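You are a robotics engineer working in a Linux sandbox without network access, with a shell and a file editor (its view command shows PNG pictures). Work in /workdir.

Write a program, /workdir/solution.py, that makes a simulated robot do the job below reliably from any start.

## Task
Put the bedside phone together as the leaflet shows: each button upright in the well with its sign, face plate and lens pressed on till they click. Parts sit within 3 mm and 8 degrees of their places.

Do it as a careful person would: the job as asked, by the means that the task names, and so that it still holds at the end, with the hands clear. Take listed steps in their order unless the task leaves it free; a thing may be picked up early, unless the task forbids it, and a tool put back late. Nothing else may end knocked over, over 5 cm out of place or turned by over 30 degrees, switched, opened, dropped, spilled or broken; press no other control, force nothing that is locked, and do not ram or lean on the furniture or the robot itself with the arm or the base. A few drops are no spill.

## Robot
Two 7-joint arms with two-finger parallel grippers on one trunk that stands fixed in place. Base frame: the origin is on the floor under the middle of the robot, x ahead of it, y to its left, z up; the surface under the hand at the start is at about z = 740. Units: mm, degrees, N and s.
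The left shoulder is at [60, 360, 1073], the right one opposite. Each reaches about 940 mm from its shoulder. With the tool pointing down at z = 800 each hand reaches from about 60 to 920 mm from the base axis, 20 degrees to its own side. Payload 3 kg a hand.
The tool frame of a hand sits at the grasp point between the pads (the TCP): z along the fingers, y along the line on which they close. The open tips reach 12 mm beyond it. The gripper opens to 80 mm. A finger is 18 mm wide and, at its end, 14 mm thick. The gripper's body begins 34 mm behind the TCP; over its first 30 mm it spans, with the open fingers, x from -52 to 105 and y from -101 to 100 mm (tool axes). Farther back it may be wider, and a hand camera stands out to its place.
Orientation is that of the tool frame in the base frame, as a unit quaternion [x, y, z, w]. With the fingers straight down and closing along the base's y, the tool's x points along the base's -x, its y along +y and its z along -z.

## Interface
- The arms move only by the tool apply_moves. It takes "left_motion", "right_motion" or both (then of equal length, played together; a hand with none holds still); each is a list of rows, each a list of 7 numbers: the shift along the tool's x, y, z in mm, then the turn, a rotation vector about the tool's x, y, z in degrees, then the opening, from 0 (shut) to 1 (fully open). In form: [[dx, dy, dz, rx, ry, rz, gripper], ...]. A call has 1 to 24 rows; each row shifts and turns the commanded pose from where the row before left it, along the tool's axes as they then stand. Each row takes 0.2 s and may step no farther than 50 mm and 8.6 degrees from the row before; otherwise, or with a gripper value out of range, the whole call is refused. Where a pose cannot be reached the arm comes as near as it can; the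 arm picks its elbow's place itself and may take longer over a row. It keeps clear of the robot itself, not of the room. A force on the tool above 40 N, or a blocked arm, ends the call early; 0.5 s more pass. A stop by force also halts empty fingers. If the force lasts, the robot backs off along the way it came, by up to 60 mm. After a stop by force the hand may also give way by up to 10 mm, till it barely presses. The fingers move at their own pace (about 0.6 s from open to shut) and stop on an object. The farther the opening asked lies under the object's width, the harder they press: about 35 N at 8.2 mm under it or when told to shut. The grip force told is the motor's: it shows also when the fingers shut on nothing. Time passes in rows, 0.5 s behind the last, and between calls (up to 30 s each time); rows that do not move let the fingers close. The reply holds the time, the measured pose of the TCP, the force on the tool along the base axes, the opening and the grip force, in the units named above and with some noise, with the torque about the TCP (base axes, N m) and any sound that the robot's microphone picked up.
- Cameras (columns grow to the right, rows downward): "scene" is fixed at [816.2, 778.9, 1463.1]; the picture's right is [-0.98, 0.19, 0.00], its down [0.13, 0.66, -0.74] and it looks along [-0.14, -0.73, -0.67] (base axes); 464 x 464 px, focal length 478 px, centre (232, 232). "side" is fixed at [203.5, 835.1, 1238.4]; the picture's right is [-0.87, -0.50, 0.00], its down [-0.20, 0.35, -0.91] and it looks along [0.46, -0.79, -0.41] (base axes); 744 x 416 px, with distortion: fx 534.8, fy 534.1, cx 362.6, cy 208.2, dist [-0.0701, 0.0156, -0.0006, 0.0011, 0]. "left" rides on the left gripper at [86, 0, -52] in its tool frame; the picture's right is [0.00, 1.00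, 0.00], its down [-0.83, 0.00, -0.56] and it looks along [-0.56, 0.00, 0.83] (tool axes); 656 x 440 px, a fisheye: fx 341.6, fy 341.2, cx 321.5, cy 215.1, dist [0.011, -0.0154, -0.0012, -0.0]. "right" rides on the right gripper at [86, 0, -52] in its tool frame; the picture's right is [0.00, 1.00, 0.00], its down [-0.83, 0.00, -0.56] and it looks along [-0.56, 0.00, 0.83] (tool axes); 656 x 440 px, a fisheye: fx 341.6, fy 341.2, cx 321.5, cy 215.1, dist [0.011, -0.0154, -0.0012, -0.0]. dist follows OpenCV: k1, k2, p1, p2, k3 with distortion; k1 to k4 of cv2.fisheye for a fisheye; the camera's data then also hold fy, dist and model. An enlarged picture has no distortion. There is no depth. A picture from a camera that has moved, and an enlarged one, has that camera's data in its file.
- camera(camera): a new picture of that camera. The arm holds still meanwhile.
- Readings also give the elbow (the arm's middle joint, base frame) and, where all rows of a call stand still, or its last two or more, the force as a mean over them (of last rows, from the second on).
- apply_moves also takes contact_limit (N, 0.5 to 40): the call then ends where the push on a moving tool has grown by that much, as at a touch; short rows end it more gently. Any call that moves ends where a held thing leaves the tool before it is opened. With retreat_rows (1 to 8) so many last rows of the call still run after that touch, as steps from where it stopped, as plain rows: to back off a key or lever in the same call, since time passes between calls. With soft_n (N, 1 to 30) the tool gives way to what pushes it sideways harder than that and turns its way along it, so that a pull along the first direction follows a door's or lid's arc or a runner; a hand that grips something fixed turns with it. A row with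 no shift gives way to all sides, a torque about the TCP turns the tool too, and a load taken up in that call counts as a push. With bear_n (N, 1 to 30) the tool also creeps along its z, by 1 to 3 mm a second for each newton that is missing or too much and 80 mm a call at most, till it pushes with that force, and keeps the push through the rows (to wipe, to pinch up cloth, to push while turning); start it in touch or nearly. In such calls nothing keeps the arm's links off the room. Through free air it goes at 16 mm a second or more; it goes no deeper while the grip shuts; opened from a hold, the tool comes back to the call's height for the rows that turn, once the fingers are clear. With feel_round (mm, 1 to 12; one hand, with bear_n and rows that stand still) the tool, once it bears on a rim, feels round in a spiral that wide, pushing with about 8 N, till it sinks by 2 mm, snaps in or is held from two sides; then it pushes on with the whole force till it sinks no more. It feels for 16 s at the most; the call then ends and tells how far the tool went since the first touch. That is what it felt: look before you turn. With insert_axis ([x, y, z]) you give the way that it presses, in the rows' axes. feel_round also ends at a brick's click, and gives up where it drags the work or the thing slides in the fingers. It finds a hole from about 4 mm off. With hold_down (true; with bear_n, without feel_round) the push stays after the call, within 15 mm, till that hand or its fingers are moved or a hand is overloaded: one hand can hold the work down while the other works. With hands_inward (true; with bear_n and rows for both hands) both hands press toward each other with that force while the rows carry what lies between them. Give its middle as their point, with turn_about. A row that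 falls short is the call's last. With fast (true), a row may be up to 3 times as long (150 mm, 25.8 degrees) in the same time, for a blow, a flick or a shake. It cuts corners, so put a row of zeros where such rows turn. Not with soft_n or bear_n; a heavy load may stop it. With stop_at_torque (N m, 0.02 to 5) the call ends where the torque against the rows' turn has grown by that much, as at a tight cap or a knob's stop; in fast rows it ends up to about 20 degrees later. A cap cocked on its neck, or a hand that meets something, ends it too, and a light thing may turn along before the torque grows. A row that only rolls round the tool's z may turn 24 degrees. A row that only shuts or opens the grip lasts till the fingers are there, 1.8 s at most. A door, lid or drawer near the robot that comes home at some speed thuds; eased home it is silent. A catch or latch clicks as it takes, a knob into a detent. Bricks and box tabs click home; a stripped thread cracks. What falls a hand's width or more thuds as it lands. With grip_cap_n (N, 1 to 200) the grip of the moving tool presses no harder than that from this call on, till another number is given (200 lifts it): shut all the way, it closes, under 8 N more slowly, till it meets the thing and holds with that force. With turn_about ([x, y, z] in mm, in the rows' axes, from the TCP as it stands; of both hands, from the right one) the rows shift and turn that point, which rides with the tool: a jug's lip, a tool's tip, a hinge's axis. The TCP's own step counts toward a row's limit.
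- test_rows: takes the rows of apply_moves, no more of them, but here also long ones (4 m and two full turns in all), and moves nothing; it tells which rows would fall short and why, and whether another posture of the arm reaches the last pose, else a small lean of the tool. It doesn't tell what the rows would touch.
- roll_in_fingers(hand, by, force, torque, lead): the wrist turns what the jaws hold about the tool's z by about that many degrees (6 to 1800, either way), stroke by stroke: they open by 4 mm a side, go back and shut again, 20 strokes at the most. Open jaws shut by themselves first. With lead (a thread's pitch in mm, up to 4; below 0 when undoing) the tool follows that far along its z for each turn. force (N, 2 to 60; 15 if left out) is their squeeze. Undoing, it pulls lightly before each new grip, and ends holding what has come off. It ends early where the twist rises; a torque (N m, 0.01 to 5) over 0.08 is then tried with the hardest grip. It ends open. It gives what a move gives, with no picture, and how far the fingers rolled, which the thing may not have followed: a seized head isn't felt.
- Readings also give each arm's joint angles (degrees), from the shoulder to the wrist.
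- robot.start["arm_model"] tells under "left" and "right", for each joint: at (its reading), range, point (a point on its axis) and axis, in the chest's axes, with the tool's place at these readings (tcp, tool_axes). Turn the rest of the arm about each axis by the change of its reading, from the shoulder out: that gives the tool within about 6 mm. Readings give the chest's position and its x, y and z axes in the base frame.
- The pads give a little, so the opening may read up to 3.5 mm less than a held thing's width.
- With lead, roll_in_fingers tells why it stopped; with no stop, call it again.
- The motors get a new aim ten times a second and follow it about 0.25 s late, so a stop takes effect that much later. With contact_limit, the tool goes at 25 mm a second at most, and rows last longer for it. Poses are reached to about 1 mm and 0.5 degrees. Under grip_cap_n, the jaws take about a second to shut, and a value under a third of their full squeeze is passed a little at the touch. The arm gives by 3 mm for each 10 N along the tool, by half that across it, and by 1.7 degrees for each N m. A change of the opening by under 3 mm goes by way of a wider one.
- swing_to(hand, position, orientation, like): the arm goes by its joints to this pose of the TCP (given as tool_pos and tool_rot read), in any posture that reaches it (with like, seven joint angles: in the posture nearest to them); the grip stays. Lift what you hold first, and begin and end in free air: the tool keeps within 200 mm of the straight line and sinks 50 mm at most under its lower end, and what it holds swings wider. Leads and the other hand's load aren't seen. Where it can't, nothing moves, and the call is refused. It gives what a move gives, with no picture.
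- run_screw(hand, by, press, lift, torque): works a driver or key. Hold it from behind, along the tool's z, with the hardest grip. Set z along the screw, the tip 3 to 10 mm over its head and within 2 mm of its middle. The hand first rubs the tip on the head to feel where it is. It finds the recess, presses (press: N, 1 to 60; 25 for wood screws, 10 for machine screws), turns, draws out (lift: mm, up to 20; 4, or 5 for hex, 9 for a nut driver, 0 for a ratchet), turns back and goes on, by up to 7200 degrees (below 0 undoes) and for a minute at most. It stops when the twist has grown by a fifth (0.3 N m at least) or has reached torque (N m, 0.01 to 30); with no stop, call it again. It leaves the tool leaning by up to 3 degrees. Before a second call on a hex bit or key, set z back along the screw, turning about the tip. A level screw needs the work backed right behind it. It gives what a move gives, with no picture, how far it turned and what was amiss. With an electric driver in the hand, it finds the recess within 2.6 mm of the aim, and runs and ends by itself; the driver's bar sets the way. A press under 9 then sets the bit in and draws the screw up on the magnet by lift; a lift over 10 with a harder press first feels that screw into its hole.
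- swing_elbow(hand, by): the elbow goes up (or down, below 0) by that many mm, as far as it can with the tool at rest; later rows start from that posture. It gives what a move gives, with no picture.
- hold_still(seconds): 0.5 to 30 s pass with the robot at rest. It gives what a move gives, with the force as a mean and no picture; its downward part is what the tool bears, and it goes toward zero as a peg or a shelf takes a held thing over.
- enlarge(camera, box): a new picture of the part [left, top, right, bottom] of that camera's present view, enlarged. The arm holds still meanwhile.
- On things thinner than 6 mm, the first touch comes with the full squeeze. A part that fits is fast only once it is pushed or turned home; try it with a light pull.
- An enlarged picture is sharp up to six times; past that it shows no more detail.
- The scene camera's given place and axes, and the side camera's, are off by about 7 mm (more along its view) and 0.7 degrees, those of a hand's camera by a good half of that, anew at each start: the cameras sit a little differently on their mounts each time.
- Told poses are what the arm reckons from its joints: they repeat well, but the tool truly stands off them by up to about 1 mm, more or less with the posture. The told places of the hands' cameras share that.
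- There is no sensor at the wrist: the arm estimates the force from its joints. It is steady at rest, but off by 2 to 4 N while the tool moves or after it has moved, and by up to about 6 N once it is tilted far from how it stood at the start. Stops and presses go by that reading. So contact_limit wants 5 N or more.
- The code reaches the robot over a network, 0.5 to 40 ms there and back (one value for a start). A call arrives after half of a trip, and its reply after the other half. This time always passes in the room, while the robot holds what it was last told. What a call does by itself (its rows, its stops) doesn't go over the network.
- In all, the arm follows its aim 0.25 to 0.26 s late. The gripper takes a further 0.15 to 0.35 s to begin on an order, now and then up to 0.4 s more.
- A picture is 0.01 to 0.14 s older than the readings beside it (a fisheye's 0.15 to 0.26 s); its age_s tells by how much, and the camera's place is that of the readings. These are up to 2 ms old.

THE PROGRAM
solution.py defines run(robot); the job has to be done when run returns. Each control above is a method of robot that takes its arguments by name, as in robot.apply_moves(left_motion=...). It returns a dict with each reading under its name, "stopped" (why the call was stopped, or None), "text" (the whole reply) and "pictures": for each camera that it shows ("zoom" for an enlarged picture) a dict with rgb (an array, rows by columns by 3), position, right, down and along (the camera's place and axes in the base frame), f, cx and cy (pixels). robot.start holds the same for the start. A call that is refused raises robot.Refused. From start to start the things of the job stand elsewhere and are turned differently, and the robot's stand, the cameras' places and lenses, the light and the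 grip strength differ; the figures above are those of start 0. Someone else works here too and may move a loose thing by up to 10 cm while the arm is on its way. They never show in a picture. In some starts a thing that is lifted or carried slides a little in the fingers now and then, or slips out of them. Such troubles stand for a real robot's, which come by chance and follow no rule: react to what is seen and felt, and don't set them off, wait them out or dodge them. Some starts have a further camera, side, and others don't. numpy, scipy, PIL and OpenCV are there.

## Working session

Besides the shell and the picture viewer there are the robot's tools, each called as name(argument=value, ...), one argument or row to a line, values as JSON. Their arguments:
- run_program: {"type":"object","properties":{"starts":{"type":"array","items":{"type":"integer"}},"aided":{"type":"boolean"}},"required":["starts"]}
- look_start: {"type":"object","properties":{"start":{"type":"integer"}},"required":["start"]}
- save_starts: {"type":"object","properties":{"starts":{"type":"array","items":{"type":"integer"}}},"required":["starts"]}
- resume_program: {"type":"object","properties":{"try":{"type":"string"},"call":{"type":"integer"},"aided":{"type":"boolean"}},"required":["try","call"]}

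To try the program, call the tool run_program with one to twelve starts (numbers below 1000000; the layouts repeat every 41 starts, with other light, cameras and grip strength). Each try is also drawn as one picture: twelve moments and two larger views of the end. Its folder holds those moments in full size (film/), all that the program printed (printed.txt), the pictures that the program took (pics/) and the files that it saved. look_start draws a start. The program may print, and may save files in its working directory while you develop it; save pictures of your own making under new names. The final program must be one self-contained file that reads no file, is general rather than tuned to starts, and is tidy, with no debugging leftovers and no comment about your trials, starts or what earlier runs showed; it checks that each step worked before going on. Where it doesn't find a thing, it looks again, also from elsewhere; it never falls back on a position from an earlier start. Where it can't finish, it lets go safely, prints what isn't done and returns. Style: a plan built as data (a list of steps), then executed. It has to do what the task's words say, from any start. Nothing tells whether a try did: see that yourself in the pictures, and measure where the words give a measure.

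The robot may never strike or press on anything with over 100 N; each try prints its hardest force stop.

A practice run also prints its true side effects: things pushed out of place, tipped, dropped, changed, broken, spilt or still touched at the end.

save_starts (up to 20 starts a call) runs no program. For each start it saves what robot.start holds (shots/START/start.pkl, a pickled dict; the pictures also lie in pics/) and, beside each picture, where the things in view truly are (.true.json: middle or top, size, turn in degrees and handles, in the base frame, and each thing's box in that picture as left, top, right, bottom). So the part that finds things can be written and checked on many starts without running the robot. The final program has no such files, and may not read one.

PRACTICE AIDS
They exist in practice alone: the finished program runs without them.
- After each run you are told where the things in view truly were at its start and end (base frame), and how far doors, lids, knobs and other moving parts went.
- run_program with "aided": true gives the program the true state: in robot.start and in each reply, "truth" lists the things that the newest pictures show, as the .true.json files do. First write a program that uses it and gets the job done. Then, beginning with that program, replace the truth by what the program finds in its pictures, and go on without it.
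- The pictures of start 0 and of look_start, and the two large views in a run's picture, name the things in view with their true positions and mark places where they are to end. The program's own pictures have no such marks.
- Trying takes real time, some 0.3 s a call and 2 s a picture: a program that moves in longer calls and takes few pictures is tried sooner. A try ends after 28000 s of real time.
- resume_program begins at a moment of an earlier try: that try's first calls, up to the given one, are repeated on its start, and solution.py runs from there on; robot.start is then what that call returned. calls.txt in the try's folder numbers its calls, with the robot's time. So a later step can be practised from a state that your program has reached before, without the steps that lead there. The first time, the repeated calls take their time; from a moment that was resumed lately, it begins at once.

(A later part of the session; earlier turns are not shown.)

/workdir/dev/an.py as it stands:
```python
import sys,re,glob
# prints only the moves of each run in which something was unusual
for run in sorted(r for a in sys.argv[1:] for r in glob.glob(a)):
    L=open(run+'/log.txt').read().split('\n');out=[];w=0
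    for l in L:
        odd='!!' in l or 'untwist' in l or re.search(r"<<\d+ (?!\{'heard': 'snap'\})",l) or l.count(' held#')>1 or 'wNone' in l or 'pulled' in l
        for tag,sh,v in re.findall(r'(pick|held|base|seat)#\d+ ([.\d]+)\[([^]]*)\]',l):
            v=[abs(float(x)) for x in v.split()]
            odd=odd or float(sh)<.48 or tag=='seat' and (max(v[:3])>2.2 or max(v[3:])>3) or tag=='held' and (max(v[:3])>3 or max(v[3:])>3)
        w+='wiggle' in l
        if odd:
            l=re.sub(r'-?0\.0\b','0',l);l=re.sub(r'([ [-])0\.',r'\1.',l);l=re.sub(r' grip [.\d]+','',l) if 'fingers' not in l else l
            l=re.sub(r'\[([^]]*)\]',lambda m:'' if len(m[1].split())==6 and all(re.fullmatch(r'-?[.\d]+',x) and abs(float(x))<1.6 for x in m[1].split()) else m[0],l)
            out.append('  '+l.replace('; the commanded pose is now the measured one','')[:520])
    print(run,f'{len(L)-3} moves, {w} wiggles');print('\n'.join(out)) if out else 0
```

run_program(
  starts=[123,124,125,126,127,128,129,130,131,132,133,134],
)

```text
start 123: the program ran to its end; ended at 668 s after 380 calls; force stops 0; side effects: none; picture: runs/037_start123/film.png
truly, at the start (base frame, mm): one button middle [533.0, -102.0, 751.0], turned -67.0 degrees; two button middle [688.0, -279.0, 751.0], turned 92.0 degrees; three button middle [542.0, -260.0, 751.0], turned 153.0 degrees; four button middle [654.0, -120.0, 751.0], turned -22.0 degrees; five button middle [592.0, -255.0, 751.0], turned -161.0 degrees; six button middle [504.0, 182.0, 751.0], turned 59.0 degrees; seven button middle [586.0, 84.0, 751.0], turned -174.0 degrees; eight button middle [740.0, -202.0, 751.0], turned 138.0 degrees; nine button middle [698.0, -98.0, 751.0], turned -163.0 degrees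; star button middle [786.0, -157.0, 751.0], turned -157.0 degrees; zero button middle [538.0, 34.0, 751.0], turned -31.0 degrees; hash button middle [761.0, -312.0, 751.0], turned 141.0 degrees; red service button middle [592.0, -131.0, 751.0], turned -26.0 degrees; green service button middle [557.0, -23.0, 751.0], turned -147.0 degrees; blue service button middle [639.0, -60.0, 751.0], turned 0.0 degrees; hook plunger middle [537.0, 124.0, 752.0], turned 47.0 degrees
truly, at the end (base frame, mm): one button middle [723.0, 62.0, 771.0], turned -89.0 degrees; two button middle [723.0, 34.0, 771.0], turned -90.0 degrees; three button middle [723.0, 6.0, 771.0], turned -90.0 degrees; four button middle [699.0, 62.0, 771.0], turned -90.0 degrees; five button middle [699.0, 34.0, 771.0], turned -90.0 degrees; six button middle [699.0, 6.0, 771.0], turned -90.0 degrees; seven button middle [675.0, 62.0, 771.0], turned -90.0 degrees; eight button middle [675.0, 34.0, 771.0], turned -90.0 degrees; nine button middle [675.0, 6.0, 771.0], turned -90.0 degrees; star button middle [651.0, 62.0, 771.0], turned -90.0 degrees; zero button middle [651.0, 34.0, 771.0], turned -89.0 degrees; hash button middle [651.0, 6.0, 771.0], turned -90.0 degrees; red service button middle [783.0, 62.0, 771.0], turned 91.0 degrees; green service button middle [783.0, 35.0, 771.0], turned -90.0 degrees; blue service button middle [783.0, 6.0, 771.0], turned 90.0 degrees; hook plunger middle [750.0, 134.0, 770.0], turned 0.0 degrees
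put button blue in its well: the fingers didn't get it

start 124: the program ran to its end; ended at 657 s after 366 calls; force stops 0; side effects: none; picture: runs/037_start124/film.png
truly, at the start (base frame, mm): one button middle [523.0, -199.0, 751.0], turned 26.0 degrees; two button middle [616.0, -290.0, 751.0], turned -46.0 degrees; three button middle [815.0, -274.0, 751.0], turned 54.0 degrees; four button middle [510.0, -111.0, 751.0], turned 74.0 degrees; five button middle [583.0, -80.0, 751.0], turned 161.0 degrees; six button middle [495.0, -256.0, 751.0], turned 53.0 degrees; seven button middle [466.0, -207.0, 751.0], turned -148.0 degrees; eight button middle [452.0, -41.0, 751.0], turned 153.0 degrees; nine button middle [670.0, -237.0, 751.0], turned 16.0 degrees; star button middle [664.0, -183.0, 751.0], turned -11.0 degrees; zero button middle [425.0, -101.0, 751.0], turned 50.0 degrees; hash button middle [431.0, -252.0, 751.0], turned -136.0 degrees; red service button middle [445.0, 171.0, 751.0], turned -7.0 degrees; green service button middle [648.0, -125.0, 751.0], turned -59.0 degrees; blue service button middle [564.0, -293.0, 751.0], turned -123.0 degrees; hook plunger middle [488.0, 178.0, 752.0], turned 161.0 degrees
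truly, at the end (base frame, mm): one button middle [623.0, 62.0, 771.0], turned -90.0 degrees; two button middle [623.0, 34.0, 771.0], turned -90.0 degrees; three button middle [623.0, 6.0, 771.0], turned -90.0 degrees; four button middle [599.0, 62.0, 771.0], turned -90.0 degrees; five button middle [599.0, 35.0, 771.0], turned -90.0 degrees; six button middle [599.0, 6.0, 771.0], turned -90.0 degrees; seven button middle [575.0, 62.0, 771.0], turned -90.0 degrees; eight button middle [575.0, 34.0, 771.0], turned -90.0 degrees; nine button middle [575.0, 6.0, 771.0], turned -90.0 degrees; star button middle [551.0, 62.0, 771.0], turned -90.0 degrees; zero button middle [551.0, 34.0, 771.0], turned -90.0 degrees; hash button middle [551.0, 6.0, 771.0], turned -90.0 degrees; red service button middle [683.0, 62.0, 771.0], turned -90.0 degrees; green service button middle [683.0, 34.0, 771.0], turned -90.0 degrees; blue service button middle [683.0, 6.0, 771.0], turned 90.0 degrees; hook plunger middle [650.0, 134.0, 770.0], turned 180.0 degrees

start 125: the program ran to its end; ended at 673 s after 377 calls; force stops 0; side effects: none; picture: runs/037_start125/film.png
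truly, at the start (base frame, mm): one button middle [432.0, 41.0, 751.0], turned 160.0 degrees; two button middle [519.0, -104.0, 751.0], turned -153.0 degrees; three button middle [594.0, -83.0, 751.0], turned -12.0 degrees; four button middle [628.0, -145.0, 751.0], turned -131.0 degrees; five button middle [693.0, -322.0, 751.0], turned 165.0 degrees; six button middle [582.0, -213.0, 751.0], turned 70.0 degrees; seven button middle [385.0, 68.0, 751.0], turned 33.0 degrees; eight button middle [419.0, -352.0, 751.0], turned -106.0 degrees; nine button middle [692.0, -161.0, 751.0], turned -18.0 degrees; star button middle [640.0, -297.0, 751.0], turned 105.0 degrees; zero button middle [622.0, -359.0, 751.0], turned -2.0 degrees; hash button middle [544.0, -281.0, 751.0], turned 135.0 degrees; red service button middle [675.0, -232.0, 751.0], turned 63.0 degrees; green service button middle [460.0, -308.0, 751.0], turned -139.0 degrees; blue service button middle [446.0, -105.0, 751.0], turned -63.0 degrees; hook plunger middle [484.0, 76.0, 752.0], turned 170.0 degrees
truly, at the end (base frame, mm): one button middle [623.0, 63.0, 771.0], turned -90.0 degrees; two button middle [623.0, 35.0, 771.0], turned -90.0 degrees; three button middle [623.0, 6.0, 771.0], turned -90.0 degrees; four button middle [599.0, 62.0, 771.0], turned -91.0 degrees; five button middle [599.0, 34.0, 771.0], turned -90.0 degrees; six button middle [599.0, 6.0, 771.0], turned -90.0 degrees; seven button middle [575.0, 62.0, 771.0], turned -90.0 degrees; eight button middle [575.0, 34.0, 771.0], turned -89.0 degrees; nine button middle [575.0, 7.0, 771.0], turned -90.0 degrees; star button middle [551.0, 62.0, 771.0], turned -90.0 degrees; zero button middle [551.0, 34.0, 771.0], turned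 -90.0 degrees; hash button middle [551.0, 6.0, 771.0], turned 90.0 degrees; red service button middle [683.0, 62.0, 771.0], turned -90.0 degrees; green service button middle [683.0, 35.0, 771.0], turned -90.0 degrees; blue service button middle [683.0, 6.0, 771.0], turned -90.0 degrees; hook plunger middle [650.0, 134.0, 770.0], turned -90.0 degrees
put button 6 in its well: stopped in row 18 (right hand): the held thing left the tool; the commanded pose is now the measured one

start 126: the program ran to its end; ended at 729 s after 407 calls; force stops 0; side effects: none; picture: runs/037_start126/film.png
truly, at the start (base frame, mm): one button middle [575.0, -206.0, 751.0], turned 124.0 degrees; two button middle [740.0, -47.0, 751.0], turned -169.0 degrees; three button middle [723.0, -127.0, 751.0], turned 104.0 degrees; four button middle [876.0, -130.0, 751.0], turned -33.0 degrees; five button middle [501.0, 156.0, 751.0], turned -163.0 degrees; six button middle [563.0, 118.0, 751.0], turned -79.0 degrees; seven button middle [638.0, -67.0, 751.0], turned 162.0 degrees; eight button middle [673.0, -266.0, 751.0], turned 80.0 degrees; nine button middle [517.0, 226.0, 751.0], turned 72.0 degrees; star button middle [755.0, -225.0, 751.0], turned 40.0 degrees; zero button middle [543.0, -309.0, 751.0], turned 13.0 degrees; hash button middle [503.0, -66.0, 751.0], turned -164.0 degrees; red service button middle [560.0, -120.0, 751.0], turned -16.0 degrees; green service button middle [579.0, 47.0, 751.0], turned -41.0 degrees; blue service button middle [678.0, -190.0, 751.0], turned 123.0 degrees; hook plunger middle [559.0, 157.0, 752.0], turned -29.0 degrees
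truly, at the end (base frame, mm): one button middle [723.0, 112.0, 771.0], turned -90.0 degrees; two button middle [723.0, 84.0, 771.0], turned -89.0 degrees; three button middle [724.0, 57.0, 771.0], turned -90.0 degrees; four button middle [699.0, 112.0, 771.0], turned -90.0 degrees; five button middle [699.0, 84.0, 771.0], turned -90.0 degrees; six button middle [699.0, 57.0, 771.0], turned -90.0 degrees; seven button middle [675.0, 112.0, 771.0], turned -90.0 degrees; eight button middle [675.0, 85.0, 771.0], turned -90.0 degrees; nine button middle [675.0, 56.0, 771.0], turned -90.0 degrees; star button middle [651.0, 112.0, 771.0], turned -90.0 degrees; zero button middle [651.0, 85.0, 771.0], turned -90.0 degrees; hash button middle [651.0, 57.0, 771.0], turned -90.0 degrees; red service button middle [783.0, 112.0, 771.0], turned 90.0 degrees; green service button middle [783.0, 84.0, 771.0], turned -90.0 degrees; blue service button middle [783.0, 57.0, 771.0], turned 90.0 degrees; hook plunger middle [750.0, 185.0, 770.0], turned -89.0 degrees
put button 6 in its well: the fingers met something on their way down
put button 0 in its well: stopped in row 18 (right hand): the held thing left the tool; the commanded pose is now the measured one

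start 127: the program ran to its end; ended at 684 s after 385 calls; force stops 0; side effects: none; picture: runs/037_start127/film.png
truly, at the start (base frame, mm): one button middle [600.0, -121.0, 751.0], turned 21.0 degrees; two button middle [500.0, -42.0, 751.0], turned -131.0 degrees; three button middle [696.0, -275.0, 751.0], turned -96.0 degrees; four button middle [645.0, -185.0, 751.0], turned -59.0 degrees; five button middle [741.0, -174.0, 751.0], turned 155.0 degrees; six button middle [878.0, -267.0, 751.0], turned -5.0 degrees; seven button middle [757.0, -116.0, 751.0], turned 92.0 degrees; eight button middle [789.0, -179.0, 751.0], turned 75.0 degrees; nine button middle [566.0, 91.0, 751.0], turned 101.0 degrees; star button middle [670.0, -316.0, 751.0], turned 94.0 degrees; zero button middle [632.0, -396.0, 751.0], turned -157.0 degrees; hash button middle [805.0, -394.0, 751.0], turned -72.0 degrees; red service button middle [547.0, -85.0, 751.0], turned 149.0 degrees; green service button middle [537.0, -184.0, 751.0], turned -106.0 degrees; blue service button middle [624.0, -287.0, 751.0], turned -19.0 degrees; hook plunger middle [486.0, -137.0, 752.0], turned 66.0 degrees
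truly, at the end (base frame, mm): one button middle [723.0, 12.0, 771.0], turned -90.0 degrees; two button middle [723.0, -15.0, 771.0], turned -89.0 degrees; three button middle [723.0, -44.0, 771.0], turned -90.0 degrees; four button middle [699.0, 13.0, 771.0], turned -90.0 degrees; five button middle [699.0, -16.0, 771.0], turned -90.0 degrees; six button middle [699.0, -44.0, 771.0], turned -92.0 degrees; seven button middle [675.0, 12.0, 771.0], turned -89.0 degrees; eight button middle [675.0, -15.0, 771.0], turned -90.0 degrees; nine button middle [675.0, -44.0, 771.0], turned -90.0 degrees; star button middle [651.0, 12.0, 771.0], turned -89.0 degrees; zero button middle [651.0, -16.0, 771.0], turned -90.0 degrees; hash button middle [651.0, -43.0, 771.0], turned -90.0 degrees; red service button middle [783.0, 12.0, 771.0], turned -90.0 degrees; green service button middle [783.0, -16.0, 771.0], turned 90.0 degrees; blue service button middle [783.0, -43.0, 771.0], turned 90.0 degrees; hook plunger middle [750.0, 84.0, 770.0], turned 0.0 degrees

start 128: the program ran to its end; ended at 890 s after 449 calls; force stops 0; side effects: none; picture: runs/037_start128/film.png
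truly, at the start (base frame, mm): one button middle [667.0, -327.0, 751.0], turned 7.0 degrees; two button middle [920.0, -243.0, 751.0], turned -72.0 degrees; three button middle [543.0, -145.0, 751.0], turned -102.0 degrees; four button middle [616.0, -113.0, 751.0], turned 34.0 degrees; five button middle [577.0, 130.0, 751.0], turned 29.0 degrees; six button middle [644.0, -260.0, 751.0], turned 32.0 degrees; seven button middle [704.0, -453.0, 751.0], turned -160.0 degrees; eight button middle [779.0, -251.0, 751.0], turned 70.0 degrees; nine button middle [790.0, -162.0, 751.0], turned -65.0 degrees; star button middle [670.0, -124.0, 751.0], turned -141.0 degrees; zero button middle [608.0, -336.0, 751.0], turned -33.0 degrees; hash button middle [609.0, -209.0, 751.0], turned 49.0 degrees; red service button middle [552.0, -62.0, 751.0], turned -77.0 degrees; green service button middle [848.0, -153.0, 751.0], turned 156.0 degrees; blue service button middle [828.0, -273.0, 751.0], turned -106.0 degrees; hook plunger middle [573.0, 266.0, 752.0], turned -25.0 degrees
truly, at the end (base frame, mm): one button middle [773.0, 12.0, 771.0], turned -90.0 degrees; two button middle [774.0, -16.0, 771.0], turned -90.0 degrees; three button middle [773.0, -44.0, 771.0], turned -90.0 degrees; four button middle [750.0, 12.0, 771.0], turned -90.0 degrees; five button middle [749.0, -16.0, 771.0], turned -90.0 degrees; six button middle [750.0, -44.0, 771.0], turned -89.0 degrees; seven button middle [725.0, 12.0, 771.0], turned -90.0 degrees; eight button middle [726.0, -16.0, 771.0], turned -90.0 degrees; nine button middle [726.0, -44.0, 771.0], turned -90.0 degrees; star button middle [701.0, 12.0, 771.0], turned -90.0 degrees; zero button middle [701.0, -16.0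, 771.0], turned -90.0 degrees; hash button middle [701.0, -44.0, 771.0], turned -90.0 degrees; red service button middle [833.0, 12.0, 771.0], turned 90.0 degrees; green service button middle [833.0, -16.0, 771.0], turned 90.0 degrees; blue service button middle [834.0, -44.0, 771.0], turned -90.0 degrees; hook plunger middle [800.0, 84.0, 770.0], turned -180.0 degrees
lay the handset in its cradle: stopped in row 24 (left hand): the held thing left the tool; the commanded pose is now the measured one
lay the handset in its cradle: it wasn't found
not done: lay the handset in its cradle
not done: check the finished phone

start 129: the program ran to its end; ended at 665 s after 372 calls; force stops 0; side effects: none; picture: runs/037_start129/film.png
truly, at the start (base frame, mm): one button middle [575.0, -260.0, 751.0], turned 94.0 degrees; two button middle [507.0, -232.0, 751.0], turned 122.0 degrees; three button middle [413.0, 34.0, 751.0], turned 65.0 degrees; four button middle [621.0, -77.0, 751.0], turned -9.0 degrees; five button middle [443.0, 173.0, 751.0], turned 39.0 degrees; six button middle [463.0, -184.0, 751.0], turned 2.0 degrees; seven button middle [460.0, 128.0, 751.0], turned -5.0 degrees; eight button middle [384.0, -208.0, 751.0], turned 35.0 degrees; nine button middle [714.0, -102.0, 751.0], turned 101.0 degrees; star button middle [448.0, -270.0, 751.0], turned 168.0 degrees; zero button middle [469.0, 81.0, 751.0], turned -30.0 degrees; hash button middle [728.0, -39.0, 751.0], turned 68.0 degrees; red service button middle [594.0, -176.0, 751.0], turned -146.0 degrees; green service button middle [548.0, -316.0, 751.0], turned 4.0 degrees; blue service button middle [681.0, -47.0, 751.0], turned -91.0 degrees; hook plunger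 middle [488.0, 267.0, 752.0], turned 16.0 degrees
truly, at the end (base frame, mm): one button middle [623.0, 112.0, 771.0], turned -90.0 degrees; two button middle [623.0, 85.0, 771.0], turned -90.0 degrees; three button middle [623.0, 57.0, 771.0], turned -90.0 degrees; four button middle [599.0, 112.0, 771.0], turned -90.0 degrees; five button middle [599.0, 85.0, 771.0], turned -90.0 degrees; six button middle [599.0, 56.0, 771.0], turned -90.0 degrees; seven button middle [575.0, 112.0, 771.0], turned -90.0 degrees; eight button middle [575.0, 85.0, 771.0], turned -90.0 degrees; nine button middle [575.0, 56.0, 771.0], turned -90.0 degrees; star button middle [551.0, 112.0, 771.0], turned 90.0 degrees; zero button middle [551.0, 84.0, 771.0], turned -91.0 degrees; hash button middle [551.0, 56.0, 771.0], turned -90.0 degrees; red service button middle [683.0, 112.0, 771.0], turned 90.0 degrees; green service button middle [683.0, 84.0, 771.0], turned 90.0 degrees; blue service button middle [683.0, 56.0, 771.0], turned -90.0 degrees; hook plunger middle [650.0, 185.0, 770.0], turned 0.0 degrees

start 130: the program ran to its end; ended at 728 s after 404 calls; force stops 0; side effects: none; picture: runs/037_start130/film.png
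truly, at the start (base frame, mm): one button middle [529.0, 12.0, 751.0], turned 9.0 degrees; two button middle [760.0, -185.0, 751.0], turned 141.0 degrees; three button middle [645.0, -8.0, 751.0], turned 7.0 degrees; four button middle [817.0, -98.0, 751.0], turned -66.0 degrees; five button middle [771.0, -124.0, 751.0], turned 175.0 degrees; six button middle [676.0, -293.0, 751.0], turned -8.0 degrees; seven button middle [636.0, -125.0, 751.0], turned 173.0 degrees; eight button middle [721.0, -133.0, 751.0], turned -34.0 degrees; nine button middle [804.0, -169.0, 751.0], turned 175.0 degrees; star button middle [631.0, -48.0, 751.0], turned -45.0 degrees; zero button middle [719.0, -282.0, 751.0], turned 105.0 degrees; hash button middle [630.0, -272.0, 751.0], turned -22.0 degrees; red service button middle [575.0, -52.0, 751.0], turned 75.0 degrees; green service button middle [582.0, 48.0, 751.0], turned -5.0 degrees; blue service button middle [685.0, -191.0, 751.0], turned 148.0 degrees; hook plunger middle [633.0, 138.0, 752.0], turned -180.0 degrees
truly, at the end (base frame, mm): one button middle [773.0, 113.0, 771.0], turned -90.0 degrees; two button middle [773.0, 84.0, 771.0], turned -90.0 degrees; three button middle [773.0, 57.0, 771.0], turned -90.0 degrees; four button middle [749.0, 113.0, 771.0], turned -90.0 degrees; five button middle [748.0, 85.0, 771.0], turned -90.0 degrees; six button middle [749.0, 56.0, 771.0], turned -89.0 degrees; seven button middle [725.0, 112.0, 771.0], turned -89.0 degrees; eight button middle [725.0, 84.0, 771.0], turned -90.0 degrees; nine button middle [725.0, 56.0, 771.0], turned -90.0 degrees; star button middle [701.0, 112.0, 771.0], turned 91.0 degrees; zero button middle [701.0, 84.0, 771.0], turned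 -90.0 degrees; hash button middle [701.0, 57.0, 771.0], turned -89.0 degrees; red service button middle [832.0, 113.0, 771.0], turned -90.0 degrees; green service button middle [833.0, 85.0, 771.0], turned -90.0 degrees; blue service button middle [833.0, 57.0, 771.0], turned -90.0 degrees; hook plunger middle [800.0, 185.0, 770.0], turned -180.0 degrees

start 131: the program ran to its end; ended at 784 s after 428 calls; force stops 0; side effects: none; picture: runs/037_start131/film.png
truly, at the start (base frame, mm): one button middle [554.0, -278.0, 751.0], turned 99.0 degrees; two button middle [637.0, -280.0, 751.0], turned -89.0 degrees; three button middle [666.0, -398.0, 751.0], turned -86.0 degrees; four button middle [776.0, -113.0, 751.0], turned -138.0 degrees; five button middle [558.0, -174.0, 751.0], turned 133.0 degrees; six button middle [697.0, -179.0, 751.0], turned 30.0 degrees; seven button middle [647.0, -63.0, 751.0], turned -169.0 degrees; eight button middle [576.0, -17.0, 751.0], turned 73.0 degrees; nine button middle [864.0, -245.0, 751.0], turned -32.0 degrees; star button middle [866.0, -181.0, 751.0], turned 13.0 degrees; zero button middle [689.0, -132.0, 751.0], turned -167.0 degrees; hash button middle [777.0, -69.0, 751.0], turned -114.0 degrees; red service button middle [847.0, -118.0, 751.0], turned -133.0 degrees; green service button middle [802.0, -274.0, 751.0], turned 132.0 degrees; blue service button middle [709.0, -355.0, 751.0], turned -19.0 degrees; hook plunger middle [614.0, -15.0, 752.0], turned -20.0 degrees
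truly, at the end (base frame, mm): one button middle [773.0, 63.0, 771.0], turned -90.0 degrees; two button middle [773.0, 34.0, 771.0], turned -90.0 degrees; three button middle [773.0, 7.0, 771.0], turned -90.0 degrees; four button middle [749.0, 63.0, 771.0], turned -90.0 degrees; five button middle [749.0, 34.0, 771.0], turned -90.0 degrees; six button middle [749.0, 7.0, 771.0], turned -90.0 degrees; seven button middle [725.0, 62.0, 771.0], turned -90.0 degrees; eight button middle [725.0, 35.0, 771.0], turned -90.0 degrees; nine button middle [725.0, 6.0, 771.0], turned -90.0 degrees; star button middle [701.0, 62.0, 771.0], turned 90.0 degrees; zero button middle [701.0, 34.0, 771.0], turned -90.0 degrees; hash button middle [702.0, 6.0, 771.0], turned -90.0 degrees; red service button middle [833.0, 62.0, 771.0], turned 90.0 degrees; green service button middle [833.0, 34.0, 771.0], turned -90.0 degrees; blue service button middle [833.0, 6.0, 771.0], turned 90.0 degrees; hook plunger middle [800.0, 134.0, 770.0], turned 0.0 degrees
set the lens on: the fingers met something on their way down

start 132: the program ran to its end; ended at 734 s after 410 calls; force stops 0; side effects: none; picture: runs/037_start132/film.png
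truly, at the start (base frame, mm): one button middle [657.0, -168.0, 751.0], turned -128.0 degrees; two button middle [549.0, 13.0, 751.0], turned -110.0 degrees; three button middle [704.0, -136.0, 751.0], turned 50.0 degrees; four button middle [624.0, 70.0, 751.0], turned 106.0 degrees; five button middle [701.0, -235.0, 751.0], turned -95.0 degrees; six button middle [609.0, 131.0, 751.0], turned -120.0 degrees; seven button middle [609.0, -117.0, 751.0], turned 14.0 degrees; eight button middle [638.0, -239.0, 751.0], turned 168.0 degrees; nine button middle [641.0, 217.0, 751.0], turned 154.0 degrees; star button middle [812.0, -69.0, 751.0], turned -102.0 degrees; zero button middle [541.0, 106.0, 751.0], turned 69.0 degrees; hash button middle [853.0, -257.0, 751.0], turned -69.0 degrees; red service button middle [663.0, -7.0, 751.0], turned 4.0 degrees; green service button middle [642.0, 269.0, 751.0], turned -5.0 degrees; blue service button middle [580.0, -305.0, 751.0], turned 16.0 degrees; hook plunger middle [559.0, 254.0, 752.0], turned 128.0 degrees
truly, at the end (base frame, mm): one button middle [773.0, 112.0, 771.0], turned -90.0 degrees; two button middle [773.0, 85.0, 771.0], turned -90.0 degrees; three button middle [773.0, 56.0, 771.0], turned -90.0 degrees; four button middle [749.0, 113.0, 771.0], turned -90.0 degrees; five button middle [749.0, 84.0, 771.0], turned -90.0 degrees; six button middle [749.0, 56.0, 771.0], turned -90.0 degrees; seven button middle [725.0, 112.0, 771.0], turned -90.0 degrees; eight button middle [725.0, 84.0, 771.0], turned -90.0 degrees; nine button middle [725.0, 56.0, 771.0], turned -90.0 degrees; star button middle [701.0, 112.0, 771.0], turned -90.0 degrees; zero button middle [701.0, 84.0, 771.0], turned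 -90.0 degrees; hash button middle [701.0, 56.0, 771.0], turned -90.0 degrees; red service button middle [833.0, 113.0, 771.0], turned 90.0 degrees; green service button middle [833.0, 85.0, 771.0], turned -90.0 degrees; blue service button middle [833.0, 57.0, 771.0], turned -90.0 degrees; hook plunger middle [800.0, 185.0, 770.0], turned -90.0 degrees
put button blue in its well: it isn't where it was

start 133: the program ran to its end; ended at 756 s after 417 calls; force stops 0; side effects: none; picture: runs/037_start133/film.png
truly, at the start (base frame, mm): one button middle [597.0, 3.0, 751.0], turned -131.0 degrees; two button middle [553.0, -255.0, 751.0], turned -138.0 degrees; three button middle [760.0, -233.0, 751.0], turned -166.0 degrees; four button middle [838.0, -224.0, 751.0], turned -36.0 degrees; five button middle [579.0, -209.0, 751.0], turned 52.0 degrees; six button middle [658.0, -144.0, 751.0], turned 138.0 degrees; seven button middle [614.0, -99.0, 751.0], turned -176.0 degrees; eight button middle [751.0, -292.0, 751.0], turned 110.0 degrees; nine button middle [542.0, 82.0, 751.0], turned 47.0 degrees; star button middle [798.0, -300.0, 751.0], turned -136.0 degrees; zero button middle [709.0, -278.0, 751.0], turned -111.0 degrees; hash button middle [609.0, -342.0, 751.0], turned 65.0 degrees; red service button middle [758.0, -156.0, 751.0], turned -131.0 degrees; green service button middle [646.0, -407.0, 751.0], turned 39.0 degrees; blue service button middle [905.0, -350.0, 751.0], turned 43.0 degrees; hook plunger middle [598.0, 193.0, 752.0], turned 172.0 degrees
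truly, at the end (base frame, mm): one button middle [771.0, 12.0, 771.0], turned -90.0 degrees; two button middle [771.0, -16.0, 771.0], turned -90.0 degrees; three button middle [770.0, -44.0, 771.0], turned -90.0 degrees; four button middle [747.0, 12.0, 771.0], turned -91.0 degrees; five button middle [747.0, -15.0, 771.0], turned -90.0 degrees; six button middle [746.0, -43.0, 771.0], turned -91.0 degrees; seven button middle [723.0, 12.0, 771.0], turned -90.0 degrees; eight button middle [723.0, -16.0, 771.0], turned -90.0 degrees; nine button middle [723.0, -44.0, 771.0], turned -90.0 degrees; star button middle [699.0, 13.0, 771.0], turned -91.0 degrees; zero button middle [699.0, -15.0, 771.0], turned -90.0 degrees; hash button middle [699.0, -44.0, 771.0], turned -90.0 degrees; red service button middle [831.0, 12.0, 771.0], turned -90.0 degrees; green service button middle [831.0, -16.0, 771.0], turned -91.0 degrees; blue service button middle [831.0, -44.0, 771.0], turned 90.0 degrees; hook plunger middle [798.0, 84.0, 770.0], turned 89.0 degrees

start 134: the program ran to its end; ended at 739 s after 414 calls; force stops 1, the hardest at 40 N; side effects: none; picture: runs/037_start134/film.png
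truly, at the start (base frame, mm): one button middle [733.0, -212.0, 751.0], turned 83.0 degrees; two button middle [489.0, 62.0, 751.0], turned 27.0 degrees; three button middle [566.0, -54.0, 751.0], turned -98.0 degrees; four button middle [453.0, 168.0, 751.0], turned 124.0 degrees; five button middle [909.0, -151.0, 751.0], turned -129.0 degrees; six button middle [565.0, -157.0, 751.0], turned 119.0 degrees; seven button middle [547.0, -102.0, 751.0], turned 175.0 degrees; eight button middle [661.0, -56.0, 751.0], turned -94.0 degrees; nine button middle [567.0, -253.0, 751.0], turned -133.0 degrees; star button middle [537.0, 104.0, 751.0], turned 165.0 degrees; zero button middle [739.0, -12.0, 751.0], turned -68.0 degrees; hash button middle [720.0, -157.0, 751.0], turned -123.0 degrees; red service button middle [795.0, -122.0, 751.0], turned -143.0 degrees; green service button middle [612.0, -159.0, 751.0], turned -144.0 degrees; blue service button middle [461.0, -184.0, 751.0], turned 174.0 degrees; hook plunger middle [452.0, 11.0, 752.0], turned 137.0 degrees
truly, at the end (base frame, mm): one button middle [673.0, 112.0, 771.0], turned -90.0 degrees; two button middle [674.0, 85.0, 771.0], turned -90.0 degrees; three button middle [673.0, 57.0, 771.0], turned -89.0 degrees; four button middle [649.0, 112.0, 771.0], turned -90.0 degrees; five button middle [649.0, 84.0, 771.0], turned -90.0 degrees; six button middle [649.0, 56.0, 771.0], turned -90.0 degrees; seven button middle [625.0, 112.0, 771.0], turned -90.0 degrees; eight button middle [625.0, 84.0, 771.0], turned -89.0 degrees; nine button middle [626.0, 56.0, 771.0], turned -90.0 degrees; star button middle [601.0, 112.0, 771.0], turned -91.0 degrees; zero button middle [601.0, 85.0, 771.0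], turned -90.0 degrees; hash button middle [602.0, 56.0, 771.0], turned -90.0 degrees; red service button middle [733.0, 112.0, 771.0], turned -90.0 degrees; green service button middle [733.0, 85.0, 771.0], turned -90.0 degrees; blue service button middle [733.0, 56.0, 771.0], turned 90.0 degrees; hook plunger middle [700.0, 184.0, 770.0], turned -179.0 degrees
put button blue in its well: it isn't where it was
put button 5 in its well: stopped in row 3 (right hand): the held thing left the tool; the commanded pose is now the measured one
```

```bash
cd /workdir; ls; ls runs | tail -15; wc -l src/*.py; python dev/an.py 'runs/037_start128' | tail -20; tail -30 runs/037_start128/printed.txt
```

```text
dev
pics
runs
shots
solution.py
src
start0
036_start105
036_start110
036_start118
037_start123
037_start124
037_start125
037_start126
037_start127
037_start128
037_start129
037_start130
037_start131
037_start132
037_start133
037_start134
   23 src/00_head.py
  158 src/10_geometry.py
   28 src/20_kit.py
   76 src/25_parts.py
  142 src/30_views.py
   92 src/35_finding.py
  108 src/37_spotting.py
  154 src/38_reading.py
  193 src/40_arm.py
  331 src/50_bench.py
  208 src/55_planning.py
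  265 src/60_hands.py
   51 src/90_plan.py
 1829 total
runs/037_start128 22 moves, 1 wiggles
  lens @326 r [180 30] w37.8 pick#85 .81[-1.7 .4 0 0 0 0] held#86 .74 base#87 .45 <<335 {'heard': 'snap'}>> down 0 [0 0 .5] seat#88 .84
  handset @371 l [180 0] w38 pick#99 .78[-3.0 1.4 0 0 0 .4] <<377 stopped in row 24 (left hand): the held thing left the tool>> !! stopped in row 24 (left hand): the held thing left the tool rebase .56 large .35 .32 .32 .30 fallen#100 .45[-34 175 36] lean 10 fallen#101 .42[-34 175 37] lean 10 large .36 .33 .23 .33 fallen#102 .44[-34 175 37] lean 10 large .40 .34 .34 .33 large .32 .29 .31 .28 large .34 .30 .31 .32 large .41 .40 .37 .38 large .36 .37 .28 .27 large .33 .35 .16 .17 large .37 .35 .29 .29 large .43 .40 .31
lay the handset in its cradle: stopped in row 24 (left hand): the held thing left the tool; the commanded pose is now the measured one
lay the handset in its cradle: it wasn't found
not done: lay the handset in its cradle
not done: check the finished phone
```

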